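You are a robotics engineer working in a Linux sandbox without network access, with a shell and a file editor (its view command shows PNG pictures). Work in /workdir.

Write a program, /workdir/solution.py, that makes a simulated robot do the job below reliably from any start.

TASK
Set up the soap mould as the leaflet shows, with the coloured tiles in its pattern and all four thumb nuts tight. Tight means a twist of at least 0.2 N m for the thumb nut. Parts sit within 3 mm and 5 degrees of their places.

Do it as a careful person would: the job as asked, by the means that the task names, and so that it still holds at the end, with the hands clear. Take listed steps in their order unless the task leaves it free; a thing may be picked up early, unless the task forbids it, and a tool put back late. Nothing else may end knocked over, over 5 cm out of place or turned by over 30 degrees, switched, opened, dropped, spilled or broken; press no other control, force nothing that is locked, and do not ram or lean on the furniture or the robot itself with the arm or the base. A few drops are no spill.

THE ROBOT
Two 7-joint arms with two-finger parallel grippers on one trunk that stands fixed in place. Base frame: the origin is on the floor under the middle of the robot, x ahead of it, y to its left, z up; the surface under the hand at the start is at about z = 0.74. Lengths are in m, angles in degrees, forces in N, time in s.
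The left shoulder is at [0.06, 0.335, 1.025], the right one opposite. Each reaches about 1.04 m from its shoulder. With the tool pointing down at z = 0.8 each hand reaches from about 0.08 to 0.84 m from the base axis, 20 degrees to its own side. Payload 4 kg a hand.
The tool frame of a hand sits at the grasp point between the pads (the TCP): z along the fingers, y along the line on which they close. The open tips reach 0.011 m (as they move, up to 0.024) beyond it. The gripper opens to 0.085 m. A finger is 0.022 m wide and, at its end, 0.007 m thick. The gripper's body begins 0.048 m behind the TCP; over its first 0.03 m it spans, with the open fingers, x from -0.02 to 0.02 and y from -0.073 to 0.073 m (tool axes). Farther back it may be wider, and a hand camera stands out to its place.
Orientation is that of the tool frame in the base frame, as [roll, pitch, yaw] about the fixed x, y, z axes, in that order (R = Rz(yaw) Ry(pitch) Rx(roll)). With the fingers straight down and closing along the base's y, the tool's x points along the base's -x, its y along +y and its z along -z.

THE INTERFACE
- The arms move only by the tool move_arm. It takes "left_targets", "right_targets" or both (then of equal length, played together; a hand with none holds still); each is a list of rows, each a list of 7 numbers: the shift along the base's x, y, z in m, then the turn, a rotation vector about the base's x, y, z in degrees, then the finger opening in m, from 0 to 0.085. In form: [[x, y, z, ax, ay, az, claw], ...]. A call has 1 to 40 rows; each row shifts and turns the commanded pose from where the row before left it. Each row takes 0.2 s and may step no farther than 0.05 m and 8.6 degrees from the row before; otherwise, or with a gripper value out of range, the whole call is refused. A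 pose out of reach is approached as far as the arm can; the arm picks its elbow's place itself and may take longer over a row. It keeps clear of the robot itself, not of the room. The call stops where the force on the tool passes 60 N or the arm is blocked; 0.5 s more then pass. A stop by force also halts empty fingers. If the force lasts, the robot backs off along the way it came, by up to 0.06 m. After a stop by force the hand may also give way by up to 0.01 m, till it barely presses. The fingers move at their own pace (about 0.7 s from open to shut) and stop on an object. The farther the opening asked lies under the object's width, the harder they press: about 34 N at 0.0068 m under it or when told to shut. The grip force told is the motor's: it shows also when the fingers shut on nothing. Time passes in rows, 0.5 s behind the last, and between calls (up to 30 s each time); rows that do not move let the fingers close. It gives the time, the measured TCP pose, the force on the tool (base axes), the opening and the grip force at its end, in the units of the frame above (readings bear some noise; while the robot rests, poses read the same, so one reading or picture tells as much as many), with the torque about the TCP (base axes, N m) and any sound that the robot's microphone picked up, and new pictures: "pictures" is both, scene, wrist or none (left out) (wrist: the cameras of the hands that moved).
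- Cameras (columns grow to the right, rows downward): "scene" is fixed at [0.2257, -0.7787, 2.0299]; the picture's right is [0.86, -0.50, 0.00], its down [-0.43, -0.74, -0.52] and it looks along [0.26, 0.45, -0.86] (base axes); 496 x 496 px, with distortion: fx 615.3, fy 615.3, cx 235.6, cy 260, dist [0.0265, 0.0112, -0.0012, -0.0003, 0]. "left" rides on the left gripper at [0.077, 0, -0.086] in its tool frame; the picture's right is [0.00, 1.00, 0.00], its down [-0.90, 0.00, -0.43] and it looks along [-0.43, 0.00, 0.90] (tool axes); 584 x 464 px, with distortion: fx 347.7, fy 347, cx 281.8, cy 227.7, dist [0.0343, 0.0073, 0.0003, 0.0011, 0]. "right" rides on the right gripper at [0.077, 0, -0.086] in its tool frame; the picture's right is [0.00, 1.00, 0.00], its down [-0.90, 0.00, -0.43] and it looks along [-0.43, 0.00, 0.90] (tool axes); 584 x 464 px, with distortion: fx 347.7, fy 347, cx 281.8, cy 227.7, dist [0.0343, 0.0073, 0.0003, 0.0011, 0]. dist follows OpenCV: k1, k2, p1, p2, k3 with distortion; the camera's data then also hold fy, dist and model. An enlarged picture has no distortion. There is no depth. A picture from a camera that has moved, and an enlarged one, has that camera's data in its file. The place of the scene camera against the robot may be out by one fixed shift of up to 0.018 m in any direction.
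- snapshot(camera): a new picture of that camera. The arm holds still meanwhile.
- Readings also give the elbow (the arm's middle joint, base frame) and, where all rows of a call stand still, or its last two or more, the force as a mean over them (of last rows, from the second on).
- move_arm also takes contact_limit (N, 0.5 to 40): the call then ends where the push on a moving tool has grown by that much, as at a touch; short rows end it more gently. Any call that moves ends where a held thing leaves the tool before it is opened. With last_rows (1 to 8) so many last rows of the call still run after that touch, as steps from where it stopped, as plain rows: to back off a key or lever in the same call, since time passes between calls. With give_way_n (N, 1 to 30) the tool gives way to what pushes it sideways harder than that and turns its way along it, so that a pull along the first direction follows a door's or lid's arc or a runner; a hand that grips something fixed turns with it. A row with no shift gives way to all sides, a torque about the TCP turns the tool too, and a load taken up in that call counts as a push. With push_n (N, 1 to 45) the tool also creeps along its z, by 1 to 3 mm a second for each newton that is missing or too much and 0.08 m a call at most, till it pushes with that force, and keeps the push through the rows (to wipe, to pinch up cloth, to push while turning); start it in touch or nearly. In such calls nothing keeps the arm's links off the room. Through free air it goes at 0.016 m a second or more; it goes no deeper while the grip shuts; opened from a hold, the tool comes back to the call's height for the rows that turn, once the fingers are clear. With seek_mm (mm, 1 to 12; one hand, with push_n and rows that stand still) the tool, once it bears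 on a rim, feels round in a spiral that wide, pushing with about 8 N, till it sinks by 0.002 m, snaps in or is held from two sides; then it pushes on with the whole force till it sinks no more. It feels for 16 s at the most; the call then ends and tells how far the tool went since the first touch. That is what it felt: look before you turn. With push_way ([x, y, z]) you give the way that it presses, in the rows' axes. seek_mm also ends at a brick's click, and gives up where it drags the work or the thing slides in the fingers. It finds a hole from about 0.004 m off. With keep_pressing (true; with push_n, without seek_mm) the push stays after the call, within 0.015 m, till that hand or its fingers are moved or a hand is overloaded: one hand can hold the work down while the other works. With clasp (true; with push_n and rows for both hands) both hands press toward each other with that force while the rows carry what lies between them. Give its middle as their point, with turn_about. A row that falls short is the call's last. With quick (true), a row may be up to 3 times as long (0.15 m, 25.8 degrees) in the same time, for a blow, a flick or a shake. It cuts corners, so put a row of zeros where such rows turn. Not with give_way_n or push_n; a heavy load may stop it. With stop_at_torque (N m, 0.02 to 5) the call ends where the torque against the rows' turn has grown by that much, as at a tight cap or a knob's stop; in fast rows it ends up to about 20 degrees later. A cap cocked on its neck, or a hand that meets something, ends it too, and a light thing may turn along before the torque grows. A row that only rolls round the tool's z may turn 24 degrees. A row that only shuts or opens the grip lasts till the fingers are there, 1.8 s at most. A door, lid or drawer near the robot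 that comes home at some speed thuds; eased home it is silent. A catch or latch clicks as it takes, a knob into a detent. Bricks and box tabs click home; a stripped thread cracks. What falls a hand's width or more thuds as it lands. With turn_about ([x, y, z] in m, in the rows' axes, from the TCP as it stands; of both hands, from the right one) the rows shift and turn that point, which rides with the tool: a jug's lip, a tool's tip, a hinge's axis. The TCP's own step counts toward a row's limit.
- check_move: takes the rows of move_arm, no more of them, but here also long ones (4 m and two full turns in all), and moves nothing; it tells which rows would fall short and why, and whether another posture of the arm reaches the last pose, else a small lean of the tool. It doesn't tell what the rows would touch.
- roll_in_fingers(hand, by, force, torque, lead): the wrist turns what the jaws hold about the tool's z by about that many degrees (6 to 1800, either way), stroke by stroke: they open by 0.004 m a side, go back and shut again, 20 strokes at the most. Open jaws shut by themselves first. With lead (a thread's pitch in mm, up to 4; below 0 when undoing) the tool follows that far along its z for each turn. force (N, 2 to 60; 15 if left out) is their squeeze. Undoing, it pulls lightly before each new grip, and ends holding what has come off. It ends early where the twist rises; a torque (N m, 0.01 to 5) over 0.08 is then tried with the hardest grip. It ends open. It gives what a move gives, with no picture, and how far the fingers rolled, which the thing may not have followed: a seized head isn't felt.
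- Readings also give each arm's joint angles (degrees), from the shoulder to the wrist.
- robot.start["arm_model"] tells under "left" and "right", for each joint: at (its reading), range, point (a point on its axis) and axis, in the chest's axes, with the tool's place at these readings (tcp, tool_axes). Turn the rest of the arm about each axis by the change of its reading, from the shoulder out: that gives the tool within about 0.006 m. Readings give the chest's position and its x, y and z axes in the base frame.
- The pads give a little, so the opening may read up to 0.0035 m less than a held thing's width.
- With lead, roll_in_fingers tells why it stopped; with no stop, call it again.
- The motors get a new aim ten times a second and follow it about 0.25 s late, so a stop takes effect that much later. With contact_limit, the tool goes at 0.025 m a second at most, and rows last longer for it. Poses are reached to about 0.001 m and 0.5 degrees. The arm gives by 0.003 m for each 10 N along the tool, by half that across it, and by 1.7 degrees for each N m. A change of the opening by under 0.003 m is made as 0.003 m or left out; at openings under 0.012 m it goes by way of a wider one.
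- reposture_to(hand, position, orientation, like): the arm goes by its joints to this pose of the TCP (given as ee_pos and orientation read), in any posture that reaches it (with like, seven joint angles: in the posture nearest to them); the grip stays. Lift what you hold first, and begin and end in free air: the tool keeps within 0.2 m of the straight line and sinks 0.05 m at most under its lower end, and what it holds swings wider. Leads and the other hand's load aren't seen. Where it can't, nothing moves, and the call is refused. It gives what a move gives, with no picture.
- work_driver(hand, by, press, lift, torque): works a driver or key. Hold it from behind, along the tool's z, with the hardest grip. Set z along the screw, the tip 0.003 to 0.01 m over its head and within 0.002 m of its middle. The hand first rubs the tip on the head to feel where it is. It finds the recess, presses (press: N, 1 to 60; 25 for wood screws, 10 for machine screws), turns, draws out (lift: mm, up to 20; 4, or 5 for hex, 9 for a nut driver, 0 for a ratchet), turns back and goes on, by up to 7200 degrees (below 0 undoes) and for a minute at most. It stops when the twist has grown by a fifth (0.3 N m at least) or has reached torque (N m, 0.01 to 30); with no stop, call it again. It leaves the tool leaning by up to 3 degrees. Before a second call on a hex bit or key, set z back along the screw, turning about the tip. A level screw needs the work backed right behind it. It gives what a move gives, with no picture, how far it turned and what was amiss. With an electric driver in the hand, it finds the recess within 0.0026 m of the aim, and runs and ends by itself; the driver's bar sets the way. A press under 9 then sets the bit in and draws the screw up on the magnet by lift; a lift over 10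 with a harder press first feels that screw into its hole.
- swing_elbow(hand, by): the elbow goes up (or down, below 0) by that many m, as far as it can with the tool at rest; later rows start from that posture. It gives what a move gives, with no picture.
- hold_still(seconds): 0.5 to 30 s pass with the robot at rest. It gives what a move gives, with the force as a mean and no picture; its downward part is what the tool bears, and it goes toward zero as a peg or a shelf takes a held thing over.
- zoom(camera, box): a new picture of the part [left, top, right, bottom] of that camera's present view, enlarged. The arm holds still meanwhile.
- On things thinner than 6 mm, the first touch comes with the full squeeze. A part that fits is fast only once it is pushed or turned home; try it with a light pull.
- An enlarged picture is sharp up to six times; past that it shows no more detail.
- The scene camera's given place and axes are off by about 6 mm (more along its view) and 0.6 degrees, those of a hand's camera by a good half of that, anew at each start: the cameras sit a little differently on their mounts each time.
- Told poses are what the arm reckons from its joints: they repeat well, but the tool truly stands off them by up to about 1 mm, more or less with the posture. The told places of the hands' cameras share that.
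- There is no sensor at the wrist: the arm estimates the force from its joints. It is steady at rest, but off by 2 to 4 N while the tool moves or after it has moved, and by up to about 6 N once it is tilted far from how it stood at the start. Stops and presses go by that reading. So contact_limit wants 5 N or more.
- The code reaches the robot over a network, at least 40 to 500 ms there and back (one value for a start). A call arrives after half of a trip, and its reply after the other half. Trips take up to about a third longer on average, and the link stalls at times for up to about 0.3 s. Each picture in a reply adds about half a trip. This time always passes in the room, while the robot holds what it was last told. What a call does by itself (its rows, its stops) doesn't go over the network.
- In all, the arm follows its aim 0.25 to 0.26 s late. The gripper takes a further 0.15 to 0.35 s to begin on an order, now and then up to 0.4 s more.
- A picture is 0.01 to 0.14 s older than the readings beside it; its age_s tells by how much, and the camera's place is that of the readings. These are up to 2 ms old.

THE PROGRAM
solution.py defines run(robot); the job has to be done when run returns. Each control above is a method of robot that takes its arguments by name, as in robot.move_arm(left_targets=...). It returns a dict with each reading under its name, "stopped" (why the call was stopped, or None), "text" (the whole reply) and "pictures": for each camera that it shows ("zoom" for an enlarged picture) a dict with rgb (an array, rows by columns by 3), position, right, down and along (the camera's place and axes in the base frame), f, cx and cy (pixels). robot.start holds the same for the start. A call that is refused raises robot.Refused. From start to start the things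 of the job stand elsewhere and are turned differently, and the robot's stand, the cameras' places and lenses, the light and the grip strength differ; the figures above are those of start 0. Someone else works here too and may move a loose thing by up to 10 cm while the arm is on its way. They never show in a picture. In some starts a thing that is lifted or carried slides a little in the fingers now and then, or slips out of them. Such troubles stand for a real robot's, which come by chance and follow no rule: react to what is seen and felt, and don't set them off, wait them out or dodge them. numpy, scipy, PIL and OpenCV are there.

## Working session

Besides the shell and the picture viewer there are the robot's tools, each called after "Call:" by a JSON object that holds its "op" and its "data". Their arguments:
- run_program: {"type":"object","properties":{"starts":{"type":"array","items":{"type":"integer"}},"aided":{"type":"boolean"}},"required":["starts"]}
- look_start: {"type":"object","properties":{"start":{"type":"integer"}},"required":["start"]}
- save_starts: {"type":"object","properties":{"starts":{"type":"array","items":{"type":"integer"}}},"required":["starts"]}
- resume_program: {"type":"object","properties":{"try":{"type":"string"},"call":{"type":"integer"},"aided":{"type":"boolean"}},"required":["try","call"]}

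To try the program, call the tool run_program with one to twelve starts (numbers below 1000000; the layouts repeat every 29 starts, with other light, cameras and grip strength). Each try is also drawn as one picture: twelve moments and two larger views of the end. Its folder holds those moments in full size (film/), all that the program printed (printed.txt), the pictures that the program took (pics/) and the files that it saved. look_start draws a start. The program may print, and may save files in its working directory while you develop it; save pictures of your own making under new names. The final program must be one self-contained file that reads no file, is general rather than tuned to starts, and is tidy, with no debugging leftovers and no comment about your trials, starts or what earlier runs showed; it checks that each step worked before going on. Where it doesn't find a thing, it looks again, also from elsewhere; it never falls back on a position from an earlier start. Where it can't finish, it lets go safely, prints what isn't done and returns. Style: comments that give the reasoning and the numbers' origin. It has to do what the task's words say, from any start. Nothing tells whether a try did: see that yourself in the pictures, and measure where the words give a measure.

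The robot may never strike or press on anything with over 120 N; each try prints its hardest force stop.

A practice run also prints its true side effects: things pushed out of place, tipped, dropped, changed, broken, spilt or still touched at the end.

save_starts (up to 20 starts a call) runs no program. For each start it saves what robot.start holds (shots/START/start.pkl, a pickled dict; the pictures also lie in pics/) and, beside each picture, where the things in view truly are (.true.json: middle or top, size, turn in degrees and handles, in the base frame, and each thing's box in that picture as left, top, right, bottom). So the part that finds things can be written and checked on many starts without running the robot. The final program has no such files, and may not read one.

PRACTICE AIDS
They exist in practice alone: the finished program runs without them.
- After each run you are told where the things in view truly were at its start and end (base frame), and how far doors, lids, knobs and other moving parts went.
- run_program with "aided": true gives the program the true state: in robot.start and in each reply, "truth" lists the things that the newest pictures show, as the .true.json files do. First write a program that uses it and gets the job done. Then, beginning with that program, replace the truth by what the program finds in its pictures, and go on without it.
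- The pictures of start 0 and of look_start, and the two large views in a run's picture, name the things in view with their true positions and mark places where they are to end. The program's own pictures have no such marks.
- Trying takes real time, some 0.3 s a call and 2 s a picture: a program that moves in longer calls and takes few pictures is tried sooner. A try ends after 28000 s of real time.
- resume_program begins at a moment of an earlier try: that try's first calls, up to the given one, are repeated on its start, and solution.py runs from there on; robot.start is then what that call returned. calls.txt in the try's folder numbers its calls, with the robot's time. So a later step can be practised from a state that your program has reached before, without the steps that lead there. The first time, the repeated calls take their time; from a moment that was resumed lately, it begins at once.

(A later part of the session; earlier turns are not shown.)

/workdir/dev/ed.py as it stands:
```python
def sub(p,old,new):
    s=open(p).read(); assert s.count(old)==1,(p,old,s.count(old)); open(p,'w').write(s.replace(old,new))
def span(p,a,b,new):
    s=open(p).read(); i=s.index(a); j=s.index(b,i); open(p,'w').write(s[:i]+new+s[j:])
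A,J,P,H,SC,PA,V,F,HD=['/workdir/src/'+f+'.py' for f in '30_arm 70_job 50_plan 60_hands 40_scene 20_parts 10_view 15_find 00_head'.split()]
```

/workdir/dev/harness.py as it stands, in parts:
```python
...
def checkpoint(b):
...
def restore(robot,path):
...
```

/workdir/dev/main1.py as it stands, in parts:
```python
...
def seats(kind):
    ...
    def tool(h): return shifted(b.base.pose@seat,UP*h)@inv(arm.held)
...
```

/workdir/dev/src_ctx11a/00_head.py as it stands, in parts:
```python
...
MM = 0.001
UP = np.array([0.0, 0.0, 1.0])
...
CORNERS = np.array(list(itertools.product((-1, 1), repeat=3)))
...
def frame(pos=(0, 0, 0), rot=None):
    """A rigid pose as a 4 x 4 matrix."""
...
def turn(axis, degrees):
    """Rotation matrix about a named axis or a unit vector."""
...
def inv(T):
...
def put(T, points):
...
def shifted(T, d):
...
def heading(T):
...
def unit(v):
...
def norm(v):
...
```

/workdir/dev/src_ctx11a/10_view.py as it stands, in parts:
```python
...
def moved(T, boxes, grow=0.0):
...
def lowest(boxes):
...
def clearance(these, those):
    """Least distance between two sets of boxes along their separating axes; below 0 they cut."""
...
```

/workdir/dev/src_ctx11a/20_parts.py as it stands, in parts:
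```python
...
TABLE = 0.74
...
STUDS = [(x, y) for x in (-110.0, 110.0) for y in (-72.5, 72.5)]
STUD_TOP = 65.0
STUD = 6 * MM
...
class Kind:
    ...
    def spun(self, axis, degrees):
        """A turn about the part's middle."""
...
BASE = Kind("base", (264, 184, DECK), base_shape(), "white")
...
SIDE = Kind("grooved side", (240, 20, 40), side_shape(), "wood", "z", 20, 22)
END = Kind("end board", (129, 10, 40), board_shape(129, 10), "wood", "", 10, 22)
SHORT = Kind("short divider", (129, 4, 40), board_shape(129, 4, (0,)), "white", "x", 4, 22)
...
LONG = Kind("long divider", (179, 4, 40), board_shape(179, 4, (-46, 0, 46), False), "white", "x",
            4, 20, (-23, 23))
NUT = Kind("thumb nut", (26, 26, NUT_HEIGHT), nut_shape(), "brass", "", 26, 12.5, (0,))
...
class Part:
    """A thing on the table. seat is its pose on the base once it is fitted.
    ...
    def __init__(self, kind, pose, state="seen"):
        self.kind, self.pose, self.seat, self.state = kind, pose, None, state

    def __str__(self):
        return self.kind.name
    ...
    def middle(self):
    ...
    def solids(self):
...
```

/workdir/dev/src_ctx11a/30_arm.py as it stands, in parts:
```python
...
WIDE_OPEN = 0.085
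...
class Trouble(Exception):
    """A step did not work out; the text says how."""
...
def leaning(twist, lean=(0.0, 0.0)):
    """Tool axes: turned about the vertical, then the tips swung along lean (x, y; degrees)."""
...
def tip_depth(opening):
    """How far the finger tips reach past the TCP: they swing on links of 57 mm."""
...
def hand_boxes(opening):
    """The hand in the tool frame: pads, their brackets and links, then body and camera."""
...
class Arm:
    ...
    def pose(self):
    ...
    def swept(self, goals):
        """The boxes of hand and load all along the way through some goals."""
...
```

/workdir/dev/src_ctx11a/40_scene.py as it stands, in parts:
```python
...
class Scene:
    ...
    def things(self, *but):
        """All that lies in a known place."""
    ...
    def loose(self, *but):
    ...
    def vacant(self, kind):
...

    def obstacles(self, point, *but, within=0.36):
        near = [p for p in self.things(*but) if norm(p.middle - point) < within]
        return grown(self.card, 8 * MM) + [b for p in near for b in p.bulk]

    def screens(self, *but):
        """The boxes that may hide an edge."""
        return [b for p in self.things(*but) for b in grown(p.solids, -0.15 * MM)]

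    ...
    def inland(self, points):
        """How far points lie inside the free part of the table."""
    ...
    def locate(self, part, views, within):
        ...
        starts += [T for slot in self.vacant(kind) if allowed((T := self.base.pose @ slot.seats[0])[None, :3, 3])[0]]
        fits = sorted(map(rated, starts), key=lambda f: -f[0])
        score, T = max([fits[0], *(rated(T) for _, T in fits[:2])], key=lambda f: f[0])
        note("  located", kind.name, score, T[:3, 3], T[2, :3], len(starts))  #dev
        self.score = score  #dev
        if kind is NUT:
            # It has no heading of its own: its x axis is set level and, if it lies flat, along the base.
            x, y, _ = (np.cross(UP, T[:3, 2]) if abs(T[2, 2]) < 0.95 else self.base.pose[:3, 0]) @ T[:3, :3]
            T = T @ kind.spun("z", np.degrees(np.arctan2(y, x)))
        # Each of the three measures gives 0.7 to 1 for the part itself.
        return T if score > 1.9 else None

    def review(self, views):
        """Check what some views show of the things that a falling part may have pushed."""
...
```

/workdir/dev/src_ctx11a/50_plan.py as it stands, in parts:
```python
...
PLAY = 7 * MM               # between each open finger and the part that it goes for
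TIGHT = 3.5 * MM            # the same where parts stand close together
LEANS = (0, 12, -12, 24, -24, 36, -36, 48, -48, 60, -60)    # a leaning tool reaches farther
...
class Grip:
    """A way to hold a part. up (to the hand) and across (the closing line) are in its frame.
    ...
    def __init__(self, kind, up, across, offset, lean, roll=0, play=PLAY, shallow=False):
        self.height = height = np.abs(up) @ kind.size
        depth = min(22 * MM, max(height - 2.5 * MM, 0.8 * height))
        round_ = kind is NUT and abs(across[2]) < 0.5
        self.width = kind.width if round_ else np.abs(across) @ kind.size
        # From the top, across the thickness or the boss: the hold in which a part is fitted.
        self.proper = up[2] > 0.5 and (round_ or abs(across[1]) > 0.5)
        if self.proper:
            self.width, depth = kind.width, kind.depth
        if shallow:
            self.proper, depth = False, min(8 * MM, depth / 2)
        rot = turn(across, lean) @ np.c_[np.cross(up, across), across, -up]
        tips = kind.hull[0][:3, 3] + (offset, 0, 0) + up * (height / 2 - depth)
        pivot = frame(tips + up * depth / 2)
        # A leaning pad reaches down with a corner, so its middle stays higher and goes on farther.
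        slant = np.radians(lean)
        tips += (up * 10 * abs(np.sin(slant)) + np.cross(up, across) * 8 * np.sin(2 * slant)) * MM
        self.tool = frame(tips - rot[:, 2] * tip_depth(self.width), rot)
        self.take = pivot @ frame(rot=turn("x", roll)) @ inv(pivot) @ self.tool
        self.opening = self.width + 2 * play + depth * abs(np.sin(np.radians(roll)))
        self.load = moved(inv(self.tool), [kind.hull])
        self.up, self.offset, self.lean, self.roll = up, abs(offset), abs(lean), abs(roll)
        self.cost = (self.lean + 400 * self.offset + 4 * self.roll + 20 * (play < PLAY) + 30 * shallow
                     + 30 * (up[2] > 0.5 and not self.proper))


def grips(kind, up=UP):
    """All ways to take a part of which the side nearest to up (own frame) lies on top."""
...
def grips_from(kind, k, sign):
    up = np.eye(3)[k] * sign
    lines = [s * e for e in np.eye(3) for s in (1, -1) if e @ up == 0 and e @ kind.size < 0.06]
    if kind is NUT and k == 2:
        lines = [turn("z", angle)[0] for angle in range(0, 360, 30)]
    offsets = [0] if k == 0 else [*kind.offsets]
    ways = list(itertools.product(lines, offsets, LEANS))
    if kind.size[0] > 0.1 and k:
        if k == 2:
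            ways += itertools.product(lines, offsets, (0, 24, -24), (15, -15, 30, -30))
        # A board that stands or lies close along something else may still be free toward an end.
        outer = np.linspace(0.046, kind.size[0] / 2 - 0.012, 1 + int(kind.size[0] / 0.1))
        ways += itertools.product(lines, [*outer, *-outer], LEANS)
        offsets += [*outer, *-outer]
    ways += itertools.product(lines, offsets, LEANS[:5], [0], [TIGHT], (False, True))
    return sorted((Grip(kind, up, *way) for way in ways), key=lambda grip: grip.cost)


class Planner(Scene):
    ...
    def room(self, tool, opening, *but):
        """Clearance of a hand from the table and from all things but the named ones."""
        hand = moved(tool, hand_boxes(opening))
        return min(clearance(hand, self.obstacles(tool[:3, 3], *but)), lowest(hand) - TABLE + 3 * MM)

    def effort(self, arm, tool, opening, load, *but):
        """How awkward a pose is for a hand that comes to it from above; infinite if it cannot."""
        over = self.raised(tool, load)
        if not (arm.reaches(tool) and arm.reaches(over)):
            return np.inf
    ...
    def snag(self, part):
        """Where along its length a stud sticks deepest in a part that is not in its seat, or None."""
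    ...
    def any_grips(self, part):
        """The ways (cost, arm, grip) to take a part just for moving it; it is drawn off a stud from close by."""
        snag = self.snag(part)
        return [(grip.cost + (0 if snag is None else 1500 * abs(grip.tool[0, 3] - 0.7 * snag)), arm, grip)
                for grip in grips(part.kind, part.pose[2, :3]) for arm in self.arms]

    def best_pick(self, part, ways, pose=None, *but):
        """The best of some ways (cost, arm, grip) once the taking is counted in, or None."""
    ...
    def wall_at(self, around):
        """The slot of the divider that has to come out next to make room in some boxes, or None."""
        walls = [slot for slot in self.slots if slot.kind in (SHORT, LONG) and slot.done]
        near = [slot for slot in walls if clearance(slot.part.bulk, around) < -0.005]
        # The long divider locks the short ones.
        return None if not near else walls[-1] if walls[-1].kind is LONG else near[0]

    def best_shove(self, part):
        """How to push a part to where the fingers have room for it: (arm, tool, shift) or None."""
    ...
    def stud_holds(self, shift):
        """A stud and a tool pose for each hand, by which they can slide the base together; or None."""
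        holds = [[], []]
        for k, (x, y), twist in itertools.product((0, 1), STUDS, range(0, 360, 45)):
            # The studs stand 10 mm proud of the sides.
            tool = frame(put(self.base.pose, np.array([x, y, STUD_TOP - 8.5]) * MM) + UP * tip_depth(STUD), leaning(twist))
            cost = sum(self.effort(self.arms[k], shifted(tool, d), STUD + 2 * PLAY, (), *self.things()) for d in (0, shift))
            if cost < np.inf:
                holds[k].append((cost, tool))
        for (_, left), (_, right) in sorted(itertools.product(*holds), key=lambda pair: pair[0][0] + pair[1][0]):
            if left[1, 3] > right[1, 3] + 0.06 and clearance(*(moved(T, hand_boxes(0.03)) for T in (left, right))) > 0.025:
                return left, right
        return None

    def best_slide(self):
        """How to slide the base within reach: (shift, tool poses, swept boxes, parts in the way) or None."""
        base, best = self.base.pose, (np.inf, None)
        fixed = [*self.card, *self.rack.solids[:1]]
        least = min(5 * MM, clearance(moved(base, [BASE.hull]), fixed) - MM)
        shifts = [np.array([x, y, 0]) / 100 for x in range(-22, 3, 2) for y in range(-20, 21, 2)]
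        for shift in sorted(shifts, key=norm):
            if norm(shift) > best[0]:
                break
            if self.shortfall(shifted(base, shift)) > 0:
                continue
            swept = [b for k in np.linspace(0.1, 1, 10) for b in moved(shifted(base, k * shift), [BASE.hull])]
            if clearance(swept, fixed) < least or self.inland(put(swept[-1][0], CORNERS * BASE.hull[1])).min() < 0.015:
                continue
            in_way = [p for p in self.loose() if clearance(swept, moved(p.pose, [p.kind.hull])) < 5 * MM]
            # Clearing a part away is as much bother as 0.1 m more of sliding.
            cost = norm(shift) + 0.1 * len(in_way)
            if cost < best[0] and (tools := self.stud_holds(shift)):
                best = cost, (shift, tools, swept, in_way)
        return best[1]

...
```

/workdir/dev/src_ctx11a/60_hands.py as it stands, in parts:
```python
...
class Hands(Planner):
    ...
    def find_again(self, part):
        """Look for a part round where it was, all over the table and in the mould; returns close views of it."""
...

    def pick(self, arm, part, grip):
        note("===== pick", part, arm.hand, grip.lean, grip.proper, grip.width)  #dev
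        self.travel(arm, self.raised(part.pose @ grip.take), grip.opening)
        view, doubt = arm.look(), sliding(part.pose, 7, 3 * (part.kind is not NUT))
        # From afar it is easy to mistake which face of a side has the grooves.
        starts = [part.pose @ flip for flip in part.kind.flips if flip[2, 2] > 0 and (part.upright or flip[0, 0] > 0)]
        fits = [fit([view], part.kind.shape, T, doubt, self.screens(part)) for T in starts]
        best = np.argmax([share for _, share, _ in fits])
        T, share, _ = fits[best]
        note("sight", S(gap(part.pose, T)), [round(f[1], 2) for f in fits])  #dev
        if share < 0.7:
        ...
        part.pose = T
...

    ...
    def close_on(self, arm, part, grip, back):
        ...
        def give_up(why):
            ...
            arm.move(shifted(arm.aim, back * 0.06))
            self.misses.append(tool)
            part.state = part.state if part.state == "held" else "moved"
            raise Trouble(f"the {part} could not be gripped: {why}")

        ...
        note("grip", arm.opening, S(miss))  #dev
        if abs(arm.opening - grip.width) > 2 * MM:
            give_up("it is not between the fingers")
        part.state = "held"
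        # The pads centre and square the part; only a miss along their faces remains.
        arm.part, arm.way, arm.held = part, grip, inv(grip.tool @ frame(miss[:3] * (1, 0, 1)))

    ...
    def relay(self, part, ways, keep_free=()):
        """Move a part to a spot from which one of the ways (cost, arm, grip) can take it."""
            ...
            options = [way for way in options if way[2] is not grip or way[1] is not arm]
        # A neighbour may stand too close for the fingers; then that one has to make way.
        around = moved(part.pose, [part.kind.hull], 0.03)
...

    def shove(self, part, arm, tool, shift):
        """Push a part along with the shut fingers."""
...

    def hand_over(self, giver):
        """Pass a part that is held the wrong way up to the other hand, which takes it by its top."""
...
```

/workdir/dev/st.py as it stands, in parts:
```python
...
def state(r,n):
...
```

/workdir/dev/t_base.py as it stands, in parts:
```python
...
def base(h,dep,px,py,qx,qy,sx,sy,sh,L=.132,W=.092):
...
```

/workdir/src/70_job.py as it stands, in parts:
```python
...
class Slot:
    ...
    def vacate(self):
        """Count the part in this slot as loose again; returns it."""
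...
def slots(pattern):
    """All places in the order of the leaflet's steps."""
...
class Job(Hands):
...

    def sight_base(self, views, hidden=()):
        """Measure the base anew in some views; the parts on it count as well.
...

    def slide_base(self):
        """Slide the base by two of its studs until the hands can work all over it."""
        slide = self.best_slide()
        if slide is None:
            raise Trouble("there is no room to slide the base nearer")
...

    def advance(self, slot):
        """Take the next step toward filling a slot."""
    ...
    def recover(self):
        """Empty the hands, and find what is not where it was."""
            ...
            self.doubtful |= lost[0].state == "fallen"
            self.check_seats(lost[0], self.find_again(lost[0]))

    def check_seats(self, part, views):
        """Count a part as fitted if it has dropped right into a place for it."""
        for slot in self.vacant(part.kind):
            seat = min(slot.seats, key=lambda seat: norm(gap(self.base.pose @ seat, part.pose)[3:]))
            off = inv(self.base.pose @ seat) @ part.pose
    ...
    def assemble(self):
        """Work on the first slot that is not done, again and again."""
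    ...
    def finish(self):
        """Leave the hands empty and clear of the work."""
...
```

```bash
cd /workdir/dev && sed -n 1,22p ../src/25_leaflet.py; grep -n "obstacles(" ../src/*.py; python - <<'E'
from ed import *
sub(P,'''        self.cost = (self.lean + 400 * self.offset + 4 * self.roll + 20 * (play < PLAY) + 30 * shallow
                     + 30 * (up[2] > 0.5 and not self.proper))
''','''        self.slack = 2 * MM         # by which the opening may differ from the width
        self.cost = (self.lean + 400 * self.offset + 4 * self.roll + 20 * (play < PLAY) + 30 * shallow
                     + 30 * (up[2] > 0.5 and not self.proper))

    def askew(self, rot):
        """The same hold on a nut that is turned by rot; it swivels somehow as the pads close."""
        grip = copy.copy(self)
        grip.tool = grip.take = NUT.hull[0] @ frame(rot=rot.T) @ inv(NUT.hull[0]) @ self.tool
        grip.up, grip.proper, grip.slack, grip.cost = rot[2] * (0, 1, 1), False, 17 * MM, self.cost + 60
        return grip
''')
sub(P,'''    ways += itertools.product(lines, offsets, LEANS[:5], [0], [TIGHT], (False, True))
''','''    # The very tips would only catch the collar of a nut that lies on its head.
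    shallow = (False,) if kind is NUT and up[2] < 0 else (False, True)
    ways += itertools.product(lines, offsets, LEANS[:5], [0], [TIGHT], shallow)
''')
sub(P,'''        snag = self.snag(part)
        return [(grip.cost + (0 if snag is None else 1500 * abs(grip.tool[0, 3] - 0.7 * snag)), arm, grip)
                for grip in grips(part.kind, part.pose[2, :3]) for arm in self.arms]
''','''        snag, ways = self.snag(part), grips(part.kind, part.pose[2, :3])
        if part.kind is NUT:
            # Against the mould or the leaflet, the fingers have to close along the wall.
            ways = ways + [grip.askew(turn("z", -heading(wall)) @ part.pose[:3, :3])
                           for wall in (self.base.pose, self.card[0][0]) for grip in grips(NUT)]
        return [(grip.cost + (0 if snag is None else 1500 * abs(grip.tool[0, 3] - 0.7 * snag)), arm, grip)
                for grip in ways for arm in self.arms]
''')
sub(P,'''        """Clearance of a hand from the table and from all things but the named ones."""
        hand = moved(tool, hand_boxes(opening))
        return min(clearance(hand, self.obstacles(tool[:3, 3], *but)), lowest(hand) - TABLE + 3 * MM)
''','''        """Clearance of a hand from the table and from all things but the named ones.

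        The leaflet's place is known less well: only the finger tips may come close to it."""
        hand = moved(tool, hand_boxes(opening))
        near = [b for p in self.things(*but) if norm(p.middle - tool[:3, 3]) < 0.36 for b in p.bulk]
        return min(clearance(hand, near + self.card), clearance(hand[4:], self.card) - 8 * MM,
                   lowest(hand) - TABLE + 3 * MM)
''')
span(SC,"    def obstacles(self","    def screens(self","")
sub(H,"if abs(arm.opening - grip.width) > 2 * MM:","if abs(arm.opening - grip.width) > grip.slack:")
E
sed -n '/def loose/,/def mould/p' ../src/40_scene.py; cat dry2.py | head -60
```

```text
# ----------------------------------------------------------------- leaflet
# A tent card, 423 wide, whose face of 300 leans back at 60 degrees. Its frame lies in the
# middle of the face's foot, x away from the robot.

FACE = frame(rot=turn("y", -60) @ turn("z", -90))     # x to the reader's right, y up the face
PANEL = FACE @ frame((0.101, 0.0453, 0))              # middle of the drawing "from above"
PANEL_SCALE = 0.374
CARD = moved(FACE, [box((-212, 0, -60), (212, 300, 0))])


def card_shape():
    """The rim of the face, and that of the base in the drawing."""
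    face, panel = Shape(10), Shape(4)
    face.loop(rectangle(211.5, 150, 0, 150), 0)
    panel.loop(rectangle(132, 92) * PANEL_SCALE, 0)
    return Shape(10).joined([(face, FACE), (panel, PANEL)])


def panel_match(view, poses):
    """How well cards at poses (x, y, heading) match the drawing, and each pocket's colours."""
../src/40_scene.py:58:    def obstacles(self, point, *but, within=0.36):
../src/50_plan.py:93:        return min(clearance(hand, self.obstacles(tool[:3, 3], *but)), lowest(hand) - TABLE + 3 * MM)
    def loose(self, *but):
        return [p for p in self.things(self.base, self.rack, *but) if p.seat is None]

    def vacant(self, kind):
        return [slot for slot in self.slots if slot.kind is kind and slot.part is None]

    def screens(self, *but):
        """The boxes that may hide an edge."""
        return [b for p in self.things(*but) for b in grown(p.solids, -0.15 * MM)]

    def mould(self):
from dry import *
import drops
E=drops.events()
Slot.tries=0
for i in map(int,sys.argv[1:]):
    job,part,views=drops.setup(E[i])
    for p,(T,s) in zip((job.base,job.rack,*job.parts),pickle.load(open(f'cache/after{i}.pkl','rb'))): p.pose,p.state=T,'known'
    job.__class__=Dry; job.log=[]; job.rows=0; job.misses=[]
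    for a in job.arms: a.aim=a.home; a.part=None
    t=time.time(); slot=[s for s in job.slots if not s.done][0]
    try:
        for sl in [s for s in job.slots if not s.done and s.kind is slot.kind]:
            for _ in range(8):
                job.advance(sl)
                if sl.done: break
            else: job.log.append('LOOP')
    except Trouble as e: job.log.append(f'!!{e}')
    print(i,part,f'{time.time()-t:.0f}s',*job.log,flush=True)
```

```bash
cd /workdir/dev && cat dry.py | head -60; cat > t_141.py <<'E'
from st import *
import time
j=state('034_141',527)
p=[p for p in j.parts if p.kind is SHORT and p.seat is None][0]; p.state='known'
print(p.middle, heading(p.pose), [(str(q),q.middle.round(2)) for q in j.loose()])
hull=moved(p.pose,[p.kind.hull]); T,half=hull[0]; ways=j.any_grips(p)
for length in (0.025,0.05,0.1,0.15,0.2):
  for k in (0,2):
    for sign in (1,-1):
        way=sign*unit(T[:3,k]*(1,1,0)); swept=[(shifted(T,way*d),half) for d in np.linspace(0,length,6)]
        c={str(q):round(clearance(swept,q.solids)*1e3) for q in j.things(p) if clearance(swept,q.solids)<0}
        if k==0: print(length,way.round(2),c,round(clearance(swept,j.card)*1e3),j.inland(put(swept[-1][0],CORNERS*half)).min().round(3),bool(j.best_pick(p,ways,shifted(p.pose,way*length))))
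E
OMP_NUM_THREADS=1 python t_141.py
```

```text
import lib
from ov import *
import time
class Rb:
    start=pickle.load(open('/workdir/shots/0/start.pkl','rb'))
def fake_pose(a): return a.aim
class Dry(Job):
    def travel(s,arm,goal,claw=None,alone=True):
        if alone and not np.allclose(s.other(arm).aim,s.other(arm).home): s.travel(s.other(arm),s.other(arm).home,alone=False)
        r=s.low_route(arm,goal)
        if arm.part is not None and arm.part.kind is NUT:
            if r is None: s.log.append('[HIGH]')
            else:
                q=np.array([T[:3,3] for T in r]); ins=(np.abs(put(inv(s.base.pose),q))[:,:2]<(.095,.062)).all(1).sum()
                s.log.append(f'[{len(r)},hi{(q[:,2]>.82).sum()},in{ins}]')
        r=r or s.route(arm,goal); P=arm.path(r); bad=sum(not arm.reaches(T,.3) for T in P); hard=sum(not arm.reaches(T,0) for T in P)
        c=clearance(arm.swept(r),s.card)
        if bad or c<.006: s.log.append(f'<{bad}/{hard}/{len(P)},{c*1e3:.0f}>')
        s.rows+=len(P); arm.aim=goal
    def pick(s,arm,part,grip):
        s.travel(arm,s.raised(part.pose@grip.take)); arm.aim=part.pose@grip.take
        s.log.append(f'{part.kind.name[:2]}{arm.hand[0].upper()}{grip.lean or ""}{"t"*bool(grip.opening-grip.width<.01)}{"o"*bool(grip.offset>.03)}{"" if grip.proper else "*"}{"r"*bool(grip.roll)}{"s"*bool(grip.cost-grip.lean-400*grip.offset-4*grip.roll>49.9 and (grip.up[2]<.5 or grip.cost-grip.lean-400*grip.offset>79))}'); arm.part,arm.way,arm.held=part,grip,inv(grip.tool); part.state='held'
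    def set_down(s,arm,pose):
        s.log[-1]+=f'>({pose[0,3]:.2f},{pose[1,3]:.2f})'; s.travel(arm,s.raised(pose@inv(arm.held),arm.load)); arm.part.pose=pose; arm.part.state='known'; arm.part=None
    def hand_over(s,giver):
        t=s.other(giver); pose,grip=s.meeting(giver.part.kind,giver,giver.way); s.log[-1]+='~'
        s.travel(giver,pose@inv(giver.held)); s.travel(t,pose@grip.tool,alone=False)
        t.part,t.way,t.held=giver.part,grip,inv(grip.tool); giver.part=None; return t
    def insert(s,arm,seat,w=0): s.travel(arm,s.raised(s.base.pose@seat@inv(arm.held),arm.load)); arm.part=None
    set_on_stud=insert
    def let_go(s,*a): pass
    def lift(s,*a): pass
    def shove(s,part,arm,tool,shift): s.log.append('SHOVE'); part.pose=shifted(part.pose,shift)
    def confirm(s,*a): return True
    def audit(s): s.log.append(f'audit{len(s.circle(s.base.middle,.3,4))}'); s.doubtful=False
    def sits(s,*a): return True
    def look_from(s,arm,T): s.travel(arm,T); return arm.look()
    def tighten(s,slot): slot.done=True
    def inspect(s,p):
        v=s.circle(p.middle,.26); p.state='known'
        if len(v)<3: s.log.append('NOVIEW')
    def find_again(s,p): raise Trouble('missing')
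    def slide_base(s):
        pull=s.best_slide()
        if pull is None: raise Trouble('noslide')
        shift,tools,swept,in_way=pull
        if in_way: return s.relay(in_way[0],(),swept)
        s.log.append(f'SLIDE{shift[0]*100:.0f},{shift[1]*100:.0f}'); s.set_base(shifted(s.base.pose,shift))
class V: pass
def _look(a): v=V(); v.eye=(a.aim@LENS)[:3,3]; return v
Arm.look=_look
Arm.wound_now=property(lambda a:a.wound(a.aim))
def make(n):
    j=Dry(Rb); sc=scene(n); j.__dict__.update(sc.__dict__); j.log=[]; j.rows=0
    for a in j.arms: a.aim=a.home
    j.slots=slots([dict(y='yellow',b='blue',g='green',p='pink')[c] for c in 'ybgppgby']); return j
def play(j):
    for slot in j.slots:
        try:
            for _ in range(8):
[0.69498747 0.23484832 0.742     ] 7.354894718115764 [('long divider', array([0.48, 0.12, 0.76])), ('short divider', array([0.69, 0.23, 0.74])), ('thumb nut', array([ 0.41, -0.06,  0.75])), ('thumb nut', array([ 0.58, -0.44,  0.75])), ('thumb nut', array([ 0.55, -0.21,  0.75])), ('thumb nut', array([ 0.86, -0.23,  0.75]))]
0.025 [ 0.99  0.13 -0.  ] {} 37 0.039 False
0.025 [-0.99 -0.13  0.  ] {'base': -1} 62 0.089 False
0.05 [ 0.99  0.13 -0.  ] {} 12 0.014 True
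0.05 [-0.99 -0.13  0.  ] {'base': -4} 62 0.114 False
0.1 [ 0.99  0.13 -0.  ] {} -23 0.0 True
0.1 [-0.99 -0.13  0.  ] {'base': -4} 62 0.164 False
0.15 [ 0.99  0.13 -0.  ] {} -34 0.0 True
0.15 [-0.99 -0.13  0.  ] {'base': -4, 'long divider': -4} 62 0.12 False
0.2 [ 0.99  0.13 -0.  ] {} -34 0.0 False
0.2 [-0.99 -0.13  0.  ] {'base': -4, 'long divider': -4} 62 0.07 True
```

```bash
cd /workdir/dev && python - <<'E'
from ed import *
s=open(H).read()
a=s.index("        # A neighbour may stand too close for the fingers; then that one has to make way.")
b=s.index("    def shove(self, part, arm, tool, shift):")
s=s[:a]+'''        if not self.make_room(part, options, bool(keep_free)):
            part.state = "moved"        # perhaps it does not lie as was thought
            raise Trouble(f"no hand can bring the {part} to where it is needed")

    def make_room(self, part, ways, alone=False):
        """Make room for the fingers at a part; returns whether there was anything to try.

        alone: nothing but the part itself may be moved."""
        around = moved(part.pose, [part.kind.hull], 0.03)
        costs = {p: (self.best_pick(part, ways, None, p) or (np.inf,))[0] for p in self.loose(part)
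                 if not alone and clearance(p.bulk, around) < 0 and self.best_pick(p, self.any_grips(p))}
        if min(costs.values(), default=np.inf) == np.inf and (shove := self.best_shove(part)):
            self.shove(part, *shove)
        elif costs:
            self.relay(min(costs, key=costs.get), (), around)
        elif not alone and (wall := self.wall_at(around)):
            self.relay(wall.vacate(), (), around)
        elif not alone and -3 * MM < clearance(part.solids, self.base.bulk) < 0.02 and self.best_slide(part):
            self.slide_base(part)
        else:
            return False
        return True

'''+s[b:]
# move slide_base, sight_base into Hands
t=open(J).read()
a=t.index("    def sight_base(self"); b=t.index("    def advance(self")
block=t[a:b]; t=t[:a]+t[b:]
i=block.index("    def slide_base(self")
s=s.replace("    def pick(self, arm, part, grip):",block[:i]+"    def pick(self, arm, part, grip):")
s=s.replace("    def hand_over(self, giver):",block[i:]+"    def hand_over(self, giver):")
open(H,'w').write(s); open(J,'w').write(t)
sub(H,'''    def slide_base(self):
        """Slide the base by two of its studs until the hands can work all over it."""
        slide = self.best_slide()
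''','''    def slide_base(self, beside=None):
        """Slide the base by two of its studs until the hands can work all over it, and at a part beside it."""
        slide = self.best_slide(beside)
''')
sub(P,'''    def best_slide(self):
        """How to slide the base within reach: (shift, tool poses, swept boxes, parts in the way) or None."""
        base, best = self.base.pose, (np.inf, None)
        fixed = [*self.card, *self.rack.solids[:1]]
        least = min(5 * MM, clearance(moved(base, [BASE.hull]), fixed) - MM)
''','''    def best_slide(self, beside=None):
        """How to slide the base within reach and away from a part beside it, or None.

        Returns the shift, the tool poses, the swept boxes and the parts in the way."""
        base, best = self.base.pose, (np.inf, None)
        fixed = [self.card, self.rack.solids[:1], beside.bulk if beside else []]
        least = [min(5 * MM, clearance(moved(base, [BASE.hull]), boxes) - MM) for boxes in fixed]
''')
sub(P,'''            if clearance(swept, fixed) < least or self.inland(put(swept[-1][0], CORNERS * BASE.hull[1])).min() < 0.015:
                continue
            in_way = [p for p in self.loose() if''','''            if (any(clearance(swept, boxes) < room for boxes, room in zip(fixed, least))
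                    or clearance(swept[-1:], fixed[2]) < 0.03
                    or self.inland(put(swept[-1][0], CORNERS * BASE.hull[1])).min() < 0.015):
                continue
            in_way = [p for p in self.loose(beside) if''')
sub(P,'''        for k, (x, y), twist in itertools.product((0, 1), STUDS, range(0, 360, 45)):
            # The studs stand 10 mm proud of the sides.
            tool = frame(put(self.base.pose, np.array([x, y, STUD_TOP - 8.5]) * MM) + UP * tip_depth(STUD), leaning(twist))
''','''        for k, slot, twist in itertools.product((0, 1), self.vacant(NUT), range(0, 360, 45)):
            # The studs stand 10 mm proud of the sides, on which the nuts have their seats.
            tool = frame((self.base.pose @ slot.seats[0])[:3, 3] + UP * (1.8 * MM + tip_depth(STUD)), leaning(twist))
''')
sub(P,'''        """The slot of the divider that has to come out next to make room in some boxes, or None."""
        walls = [slot for slot in self.slots if slot.kind in (SHORT, LONG) and slot.done]
        near = [slot for slot in walls if clearance(slot.part.bulk, around) < -0.005]
        # The long divider locks the short ones.
        return None if not near else walls[-1] if walls[-1].kind is LONG else near[0]
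''','''        """The slot of the board that has to come out next to make room in some boxes, or None."""
        walls = [slot for slot in self.slots if slot.kind in (END, SHORT, LONG) and slot.done]
        near = [slot for slot in walls if clearance(slot.part.bulk, around) < -0.005]
        nearest = min(near, key=lambda slot: clearance(slot.part.bulk, around), default=None)
        # The long divider locks the short ones.
        return walls[-1] if nearest and nearest.kind is SHORT and walls[-1].kind is LONG else nearest
''')
sub(H,'''            self.misses.append(tool)
            part.state = part.state if''','''            self.misses.append(tool)
            part.fumbles += 1
            part.state = part.state if''')
sub(H,'''        part.state = "held"
        # The pads''','''        part.state, part.fumbles = "held", 0
        # The pads''')
sub(PA,'''        self.kind, self.pose, self.seat, self.state = kind, pose, None, state
''','''        self.kind, self.pose, self.seat, self.state = kind, pose, None, state
        self.fumbles = 0        # grips on it that have failed in a row
''')
sub(J,'''            self.check_seats(lost[0], self.find_again(lost[0]))
''','''            self.check_seats(lost[0], self.find_again(lost[0]))
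        if part := next((p for p in self.loose() if p.fumbles > 1), None):
            part.fumbles = 0
            self.make_room(part, self.any_grips(part))
            self.recover()
''')
E
sed -n '/^def clearance/,/^class Shape/p' ../src/10_view.py; cat lib.py | head -30
```

```text
def clearance(these, those):
    """Least distance between two sets of boxes along their separating axes; below 0 they cut."""
    if not len(these) or not len(those):
        return np.inf
    pairs = np.array(list(itertools.product(range(len(these)), range(len(those))))).T
    (A, a), (B, b) = [[np.array(column)[k] for column in zip(*boxes)]
                      for boxes, k in zip((these, those), pairs)]
    u, v = A[:, :3, :3].transpose(0, 2, 1), B[:, :3, :3].transpose(0, 2, 1)
    axes = np.concatenate([u, v, unit(np.cross(u[:, :, None], v[:, None]).reshape(-1, 9, 3))], 1)
    apart = (np.abs(axes @ (A - B)[:, :3, 3:]) - np.abs(axes @ A[:, :3, :3]) @ a[..., None]
             - np.abs(axes @ B[:, :3, :3]) @ b[..., None])[..., 0]
    return float(np.where(np.abs(axes).sum(2) > 0.5, apart, -np.inf).max(1).min())


class Shape:
import glob,pickle,sys,os
from scipy.optimize import least_squares
for _f in sorted(glob.glob('/workdir/src/[0-8]*.py')): exec(compile(open(_f).read(),_f,'exec'))
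sys.path.insert(0,'/workdir/dev')
from mont import mont
def load(f,mount=LENS):
    p=pickle.load(open(f,'rb'))
    if 'png' in p: p['rgb']=cv2.imdecode(p['png'],1)
    r=p['r']; h=p['hand']; w=r[h+'_grip_width']; tool=frame(r[h+'_ee_pos'],Rotation.from_euler('xyz',r[h+'_orientation'],degrees=True).as_matrix())
    v=View(p,tool@mount,moved(tool,hand_boxes(w)[:8],.5*MM)); v.r=r; v.hand=h; v.opening=w; v.tool=tool
    v.told=frame(p['position'],np.c_[p['right'],p['down'],p['along']])
    return v
def note(*a): pass
def S(d): return show(d)
def draw(v,items,sc=2,others=(),img=None):
    im=cv2.resize(v.rgb.astype(np.uint8),None,fx=sc,fy=sc,interpolation=cv2.INTER_CUBIC) if img is None else img
    for sh,T in items:
        P,D=sh.shown(v,T,others)
        for u in v.pixels(put(T,P)):
            cv2.circle(im,(int(round(((u[0]+.5)*sc-.5)*16)),int(round(((u[1]+.5)*sc-.5)*16))),14,(255,0,0),-1,cv2.LINE_AA,4)
    return im
def bundle(obs,make,x0,sig,iters=(4,3,2,1.5,1,1),verbose=True,names=None):
    """obs: list of views; make(x)-> list per view of (shape,T,camera pose). shape point count must be constant in x"""
    x=np.array(x0,float); sig=np.array(sig,float)
    for win in iters:
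        cur=make(x); data=[]
        for v,(sh,T,cam) in zip(obs,cur):
            v.pose=cam; pr=Probe(v,sh,T,(),10)
            idx=[np.argmin(np.abs(sh.points-p).sum(1)) for p in pr.P]
            ok=np.array([np.abs(sh.points[i]-p).sum()<1e-9 for i,p in zip(idx,pr.P)])
```

```bash
cd /workdir/dev && python - <<'E'
from ed import *
sub(P,'''        near = [slot for slot in walls if clearance(slot.part.bulk, around) < -0.005]
        nearest = min(near, key=lambda slot: clearance(slot.part.bulk, around), default=None)
        # The long divider locks the short ones.
        return walls[-1] if nearest and nearest.kind is SHORT and walls[-1].kind is LONG else nearest
''','''        gaps = [clearance(slot.part.bulk, around) for slot in walls]
        if min(gaps, default=0) > -0.005:
            return None
        # The long divider locks the others.
        return walls[-1] if walls[-1].kind is LONG else walls[np.argmin(gaps)]
''')
s=open('dry.py').read()
s=s.replace('''    def slide_base(s):
        pull=s.best_slide()''','''    def slide_base(s,beside=None):
        pull=s.best_slide(beside)''').replace('''{"r"*bool(grip.roll)}''','''{"r"*bool(grip.roll)}{"k"*bool(grip.slack>.01)}''')
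open('dry.py','w').write(s)
E
cat > dry3.py <<'E'
from dry import *
from st import state
Part.fumbles=0
for arg in sys.argv[1:]:
    r,n=arg.split(':'); job=state(r,int(n))
    for p in job.parts:
        if p.state in('moved','fallen'): p.state='known'
    job.__class__=Dry; job.log=[]; job.rows=0; job.misses=[]; job.doubtful=False
    for a in job.arms: a.aim=a.home; a.part=None
    t=time.time()
    try:
        for _ in range(30):
            sl=next((s for s in job.slots if not s.done),None)
            if sl is None: break
            job.advance(sl)
        else: job.log.append('LOOP')
    except Trouble as e: job.log.append(f'!!{e}')
    print(arg,f'{time.time()-t:.0f}s',*job.log,flush=True)
E
export OMP_NUM_THREADS=1; (timeout 550 python dry3.py 034_140:640 034_155:850 034_152:981 > /tmp/a &  timeout 550 python dry3.py 034_147:1050 034_141:527 034_150:1276 > /tmp/b; wait); cat /tmp/a /tmp/b
```

```text
034_140:640 6s thL24*k>(0.46,0.26) [HIGH] thL [16,hi5,in0] thR>(0.48,-0.12) [20,hi1,in0] thL [18,hi5,in0] thR [32,hi9,in0] thR12>(0.48,-0.12) [19,hi1,in0] thR [11,hi5,in0]
034_155:850 2s thR12t>(0.48,-0.12) [HIGH] thL [17,hi6,in0] thR12>(0.48,-0.12) [18,hi1,in0] thL [36,hi18,in0]
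034_152:981 7s thR*>(0.38,-0.12) [17,hi6,in0] thR24*~ [HIGH] [HIGH]
034_147:1050 8s enR>(0.42,-0.24) thR*ks>(0.52,-0.21) [29,hi17,in6] enR shR*~ loR audit4 thL*~ [HIGH] [HIGH]
034_141:527 15s SLIDE-2,-4 SHOVE shLo*~ loR audit4 thL [18,hi4,in0] thR>(0.46,-0.12) [22,hi1,in0] thL [31,hi18,in0] thR [21,hi5,in0] thR24>(0.46,-0.12) [26,hi5,in0] thR [19,hi11,in0]
034_150:1276 5s enL>(0.44,0.26) thR*k>(0.48,-0.11) [18,hi15,in4] enL loL audit4 thL12*~ [13,hi6,in2] [18,hi18,in13] thL12*~ [HIGH] [HIGH]
```

```bash
cd /workdir/dev && python - <<'E'
from ed import *
sub(SC,'''            T = T @ kind.spun("z", np.degrees(np.arctan2(y, x)))
''','''            T = T @ kind.spun("z", np.degrees(np.arctan2(y, x)))
        elif kind in (SIDE, END) and abs(T[2, 2]) < 0.5 and T[:3, 0] @ part.pose[:3, 0] < 0:
            # Its top and its foot look alike; the ends are named as before, so that the top stays the top.
            T = T @ kind.spun("y", 180)
''')
E
cat main9.py; for r in 146 140 155 152 147 141 150; do echo $r $(ls ../runs/034_start$r/state*.pkl | sed 's/.*state0*\([0-9]*\).pkl/\1/' | tail -16); done; grep -n "roll_in\|swing_elbow" ../runs/034_start146/calls.txt | head -3; sed -n '268,272p' ../runs/034_start146/calls.txt
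```

```text
def run(robot):
    late = robot.start["time_s"] > 1000
    job = restore(robot, "/workdir/runs/030_start133/state%04d.pkl" % (606 if late else 379))
    for arm in job.arms:
        arm.aim, arm.claw, arm.part = arm.pose, min(arm.opening, WIDE_OPEN), None
    job.misses = []
    for slot in job.slots:
        slot.steps = slot.troubles = 1
    todo = [s for s in job.slots if not s.done]
    if late:
        job.loose()[0].state = "moved"
    else:
        arm = job.arms[1]
        part = min(job.loose(), key=lambda p: norm(p.middle[:2] - (0.48, -0.32)))
        _, _, grip = job.best_pick(part, job.fitting_grips(part, todo[0]))
        arm.part, arm.way, arm.held, arm.claw, part.state = part, grip, inv(grip.tool), 0.0, "held"
        try:
            job.set_on_stud(arm, job.fitting(arm, part, grip, todo[0])[1])
        except Trouble as trouble:
            print(trouble)
        job.recover()
        print([(str(p), p.state, p.middle.round(3), p.pose[2, :3].round(2)) for p in job.loose()])
        return job.finish()
    try:
        job.assemble()
    except Trouble as trouble:
        print(f"Given up: {trouble}.")
    finally:
        job.finish()
146 139 148 175 194 211 219 236 247 269 292 313 336 356 376 399 420
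140 486 507 516 531 565 576 585 601 611 625 639 653 667 682 696 710
155 731 742 756 769 785 796 805 820 831 847 861 874 887 901 914 927
152 964 981 989 1003 1011 1026 1034 1049 1058 1073 1081 1097 1105 1119 1127 1142
147 817 833 842 861 882 896 909 923 939 954 968 983 998 1012 1028 1042
141 296 318 326 341 350 368 386 398 412 426 441 455 470 484 498 512
150 1040 1055 1069 1084 1096 1106 1121 1133 1160 1180 1194 1202 1217 1231 1246 1262
2:2 5.4 s swing_elbow
11:11 23.1 s swing_elbow
39:39 92.6 s swing_elbow
268 547.9 s move_arm
269 548.0 s snapshot
270 549.5 s move_arm
271 549.6 s snapshot
272 551.1 s move_arm
```

```bash
cd /workdir/dev && cat > main11.py <<'E'


class Enough(Exception):
    pass


class Dropper(Job):
    def tighten(self, slot):
        slot.done = True

    def pick(self, *a):
        checkpoint(self)
        super().pick(*a)

    def advance(self, slot):
        if self.slots.index(slot) > self.last:
            raise Enough
        super().advance(slot)


CASES = {"034_start146": 269, "034_start140": 611, "034_start155": 831, "034_start152": 964, "034_start147": 983,
         "034_start141": 412, "034_start150": 1246}


def run(robot):
    def when(r):
        return float(next(l for l in open(f"/workdir/runs/{r}/calls.log") if l.startswith(f"{CASES[r]} t=")).split()[1][2:])
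    r = min(CASES, key=lambda r: abs(when(r) - robot.start["time_s"]))
    print(r, when(r), robot.start["time_s"])
    Part.fumbles, Grip.slack = 0, 2 * MM
    job = restore(robot, f"/workdir/runs/{r}/state{CASES[r]:04d}.pkl")
    for arm in job.arms:
        arm.aim, arm.claw, arm.part = arm.pose, min(arm.opening, WIDE_OPEN), None
    job.misses = []
    for slot in job.slots:
        slot.steps, slot.troubles, slot.tries = 1, 4, 0
    job.last = 1 + max(i for i, s in enumerate(job.slots) if s.done)
    try:
        job.assemble()
    except (Trouble, Enough) as trouble:
        print(f"Ended: {trouble!r}.")
    finally:
        job.finish()
E
cd .. && dev/mk dev/main11.py
```

```text
(no output)
```

Call:
{"op": "resume_program", "data": {"try": "034_start146", "call": 269}}

```text
start 146: the program ran to its end; ended at 586 s after 20 calls; force stops 0; side effects: none; picture: runs/035_start146/film.png
truly, at the start (base frame, m): soap mould base middle [0.683, -0.061, 0.772], turned 88.0 degrees; mould tile middle [0.698, -0.347, 0.749], turned 177.0 degrees; mould tile middle [0.44, -0.438, 0.749], turned 31.0 degrees; mould tile middle [0.843, -0.461, 0.749], turned 12.0 degrees; mould tile middle [0.52, -0.277, 0.749], turned -31.0 degrees; mould tile middle [0.55, -0.468, 0.749], turned 4.0 degrees; mould tile middle [0.542, -0.155, 0.749], turned 3.0 degrees; mould tile middle [0.419, -0.277, 0.749], turned -135.0 degrees; mould tile middle [0.431, -0.197, 0.749], turned -83.0 degrees; grooved side middle [0.494, 0.074, 0.76], turned 90.0 degrees; grooved side middle [0.423, 0.156, 0.76], turned 102.0 degrees; end board middle [0.62, 0.453, 0.76], turned 132.0 degrees; end board middle [0.481, 0.422, 0.76], turned 159.0 degrees; short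 divider middle [0.647, 0.24, 0.768], turned 3.0 degrees; short divider middle [0.649, 0.199, 0.768], turned 3.0 degrees; short divider middle [0.652, 0.157, 0.768], turned 3.0 degrees
truly, at the end (base frame, m): soap mould base middle [0.683, -0.061, 0.772], turned 88.0 degrees; mould tile middle [0.649, -0.129, 0.761], turned 88.0 degrees; mould tile middle [0.714, -0.04, 0.761], turned 88.0 degrees; mould tile middle [0.653, -0.038, 0.761], turned 88.0 degrees; mould tile middle [0.711, -0.131, 0.761], turned -92.0 degrees; mould tile middle [0.654, 0.008, 0.761], turned 88.0 degrees; mould tile middle [0.712, -0.085, 0.761], turned 88.0 degrees; mould tile middle [0.651, -0.084, 0.761], turned -92.0 degrees; mould tile middle [0.716, 0.006, 0.761], turned -92.0 degrees; grooved side middle [0.517, 0.071, 0.75], turned 89.0 degrees; grooved side middle [0.753, -0.064, 0.775], turned -92.0 degrees; end board middle [0.62, 0.453, 0.76], turned 132.0 degrees; end board middle [0.481, 0.422, 0.76], turned 159.0 degrees; short divider middle [0.647, 0.241, 0.768], turned 3.0 degrees; short divider middle [0.649, 0.199, 0.768], turned 3.0 degrees; short divider middle [0.652, 0.157, 0.768], turned 3.0 degrees
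034_start146 547.9 548.0
Ended: Enough().
```

Call:
{"op": "resume_program", "data": {"try": "034_start140", "call": 611}}

```text
start 140: the program ran to its end; ended at 1757 s after 135 calls; force stops 0; side effects: none; picture: runs/036_start140/film.png
truly, at the start (base frame, m): soap mould base middle [0.539, 0.104, 0.772], turned -173.0 degrees; mould tile middle [0.784, -0.03, 0.749], turned 149.0 degrees; mould tile middle [0.483, -0.275, 0.749], turned 16.0 degrees; mould tile middle [0.712, -0.351, 0.749], turned -66.0 degrees; mould tile middle [0.502, -0.181, 0.749], turned 19.0 degrees; mould tile middle [0.426, -0.072, 0.749], turned -89.0 degrees; mould tile middle [0.71, -0.101, 0.749], turned 91.0 degrees; mould tile middle [0.494, -0.097, 0.749], turned 176.0 degrees; mould tile middle [0.556, -0.424, 0.749], turned -137.0 degrees; grooved side middle [0.47, 0.402, 0.76], turned -89.0 degrees; grooved side middle [0.405, 0.372, 0.76], turned 84.0 degrees; end board middle [0.714, 0.532, 0.76], turned -86.0 degrees; end board middle [0.747, 0.207, 0.76], turned 135.0 degrees; short divider middle [0.648, 0.401, 0.768], turned -5.0 degrees; short divider middle [0.644, 0.359, 0.768], turned -5.0 degrees; short divider middle [0.641, 0.317, 0.768], turned -5.0 degrees
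truly, at the end (base frame, m): soap mould base middle [0.539, 0.104, 0.772], turned -173.0 degrees; mould tile middle [0.467, 0.126, 0.761], turned -173.0 degrees; mould tile middle [0.604, 0.144, 0.761], turned 7.0 degrees; mould tile middle [0.558, 0.138, 0.761], turned -173.0 degrees; mould tile middle [0.566, 0.077, 0.761], turned -172.0 degrees; mould tile middle [0.612, 0.083, 0.761], turned 8.0 degrees; grooved side middle [0.53, 0.174, 0.775], turned -173.0 degrees; grooved side middle [0.548, 0.034, 0.775], turned -173.0 degrees; end board middle [0.634, 0.117, 0.775], turned -173.0 degrees; end board middle [0.444, 0.091, 0.775], turned 7.0 degrees; short divider middle [0.494, 0.099, 0.775], turned -83.0 degrees; short divider middle [0.586, 0.111, 0.775], turned -83.0 degrees; short divider middle [0.54, 0.105, 0.775], turned -83.0 degrees; long divider middle [0.54, 0.105, 0.775], turned -173.0 degrees; thumb nut middle [0.639, 0.19, 0.808], turned 42.0 degrees; thumb nut middle [0.8, -0.137, 0.747], turned -151.0 degrees
034_start140 1439.1 1439.4
thumb nut at (-110, -72) mm on the base: the thumb nut slipped out of the left hand
thumb nut at (-110, -72) mm on the base: the left arm was stopped: stopped in row 2 (left hand): the held thing left the tool; the commanded pose is now the measured one
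thumb nut at (-110, -72) mm on the base: the thumb nut slipped out of the right hand
Ended: Enough().
```

Call:
{"op": "resume_program", "data": {"try": "034_start141", "call": 412}}

```text
start 141: the program ran to its end; ended at 1100 s after 95 calls; force stops 0; side effects: none; picture: runs/037_start141/film.png
truly, at the start (base frame, m): soap mould base middle [0.649, 0.073, 0.772], turned -90.0 degrees; mould tile middle [0.494, 0.02, 0.749], turned -112.0 degrees; mould tile middle [0.686, -0.14, 0.749], turned -146.0 degrees; mould tile middle [0.505, -0.421, 0.749], turned -157.0 degrees; mould tile middle [0.425, 0.125, 0.749], turned 47.0 degrees; mould tile middle [0.503, -0.075, 0.749], turned -65.0 degrees; mould tile middle [0.764, -0.315, 0.749], turned 67.0 degrees; mould tile middle [0.444, -0.231, 0.749], turned 154.0 degrees; mould tile middle [0.662, -0.218, 0.749], turned -76.0 degrees; grooved side middle [0.486, 0.403, 0.76], turned -61.0 degrees; grooved side middle [0.389, 0.334, 0.76], turned 88.0 degrees; end board middle [0.503, 0.138, 0.76], turned -11.0 degrees; end board middle [0.666, 0.503, 0.76], turned -82.0 degrees; short divider middle [0.705, 0.378, 0.768], turned 10.0 degrees; short divider middle [0.712, 0.337, 0.768], turned 10.0 degrees; short divider middle [0.719, 0.295, 0.768], turned 10.0 degrees
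truly, at the end (base frame, m): soap mould base middle [0.63, 0.038, 0.772], turned -89.0 degrees; mould tile middle [0.66, 0.108, 0.761], turned -89.0 degrees; mould tile middle [0.6, 0.015, 0.761], turned -89.0 degrees; mould tile middle [0.662, 0.016, 0.761], turned -89.0 degrees; mould tile middle [0.662, -0.03, 0.761], turned 91.0 degrees; mould tile middle [0.598, 0.107, 0.761], turned -89.0 degrees; mould tile middle [0.599, 0.061, 0.761], turned 91.0 degrees; mould tile middle [0.661, 0.062, 0.761], turned -89.0 degrees; mould tile middle [0.6, -0.031, 0.761], turned -89.0 degrees; grooved side middle [0.559, 0.037, 0.775], turned 91.0 degrees; grooved side middle [0.7, 0.039, 0.775], turned -89.0 degrees; end board middle [0.629, 0.134, 0.775], turned 91.0 degrees; end board middle [0.632, -0.057, 0.775], turned -89.0 degrees; short divider middle [0.632, -0.008, 0.775], turned 1.0 degrees; short divider middle [0.629, 0.084, 0.775], turned 1.0 degrees; short divider middle [0.631, 0.038, 0.775], turned 1.0 degrees
034_start141 885.6 885.8
Ended: Enough().
```

Call:
{"op": "resume_program", "data": {"try": "034_start147", "call": 983}}

```text
start 147: the program ran to its end; ended at 2546 s after 193 calls; force stops 0; side effects: none; picture: runs/038_start147/film.png
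truly, at the start (base frame, m): soap mould base middle [0.633, -0.021, 0.772], turned 90.0 degrees; mould tile middle [0.385, -0.065, 0.749], turned 13.0 degrees; mould tile middle [0.472, -0.288, 0.749], turned 71.0 degrees; mould tile middle [0.636, -0.305, 0.749], turned -53.0 degrees; mould tile middle [0.737, -0.413, 0.749], turned 75.0 degrees; mould tile middle [0.501, -0.41, 0.749], turned -100.0 degrees; mould tile middle [0.375, -0.385, 0.749], turned -167.0 degrees; mould tile middle [0.61, -0.512, 0.749], turned -112.0 degrees; mould tile middle [0.603, -0.423, 0.749], turned -31.0 degrees; grooved side middle [0.438, 0.279, 0.76], turned -89.0 degrees; grooved side middle [0.375, 0.303, 0.76], turned 92.0 degrees; end board middle [0.507, 0.465, 0.76], turned -82.0 degrees; end board middle [0.719, 0.207, 0.76], turned -178.0 degrees; short divider middle [0.593, 0.258, 0.768], turned 1.0 degrees; short divider middle [0.594, 0.216, 0.768], turned 1.0 degrees; short divider middle [0.595, 0.174, 0.768], turned 1.0 degrees
truly, at the end (base frame, m): soap mould base middle [0.633, -0.021, 0.772], turned 90.0 degrees; mould tile middle [0.664, 0.048, 0.761], turned 90.0 degrees; grooved side middle [0.704, -0.021, 0.775], turned -90.0 degrees; grooved side middle [0.562, -0.02, 0.775], turned 90.0 degrees; end board middle [0.634, 0.075, 0.775], turned -91.0 degrees; end board middle [0.379, -0.242, 0.76], turned 180.0 degrees; short divider middle [0.379, -0.06, 0.742], turned -90.0 degrees; short divider middle [0.633, 0.025, 0.775], turned -1.0 degrees; short divider middle [0.633, -0.021, 0.775], turned 179.0 degrees; long divider middle [0.459, -0.099, 0.76], turned -120.0 degrees; thumb nut middle [0.561, 0.09, 0.808], turned -17.0 degrees; thumb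 nut middle [0.706, 0.089, 0.808], turned -130.0 degrees; slotted holder middle [0.56, 0.262, 0.75], turned -89.0 degrees
034_start147 2159.6 2159.8
end board at (95, 0) mm on the base: the end board does not go in
end board at (95, 0) mm on the base: the end board does not go in
end board at (95, 0) mm on the base: the end board does not go in
end board at (95, 0) mm on the base: the end board does not go in
end board at (95, 0) mm on the base: the end board does not go in
end board at (95, 0) mm on the base: the end board does not go in
Ended: Trouble('the end board at (95, 0) mm on the base could not be fitted').
```

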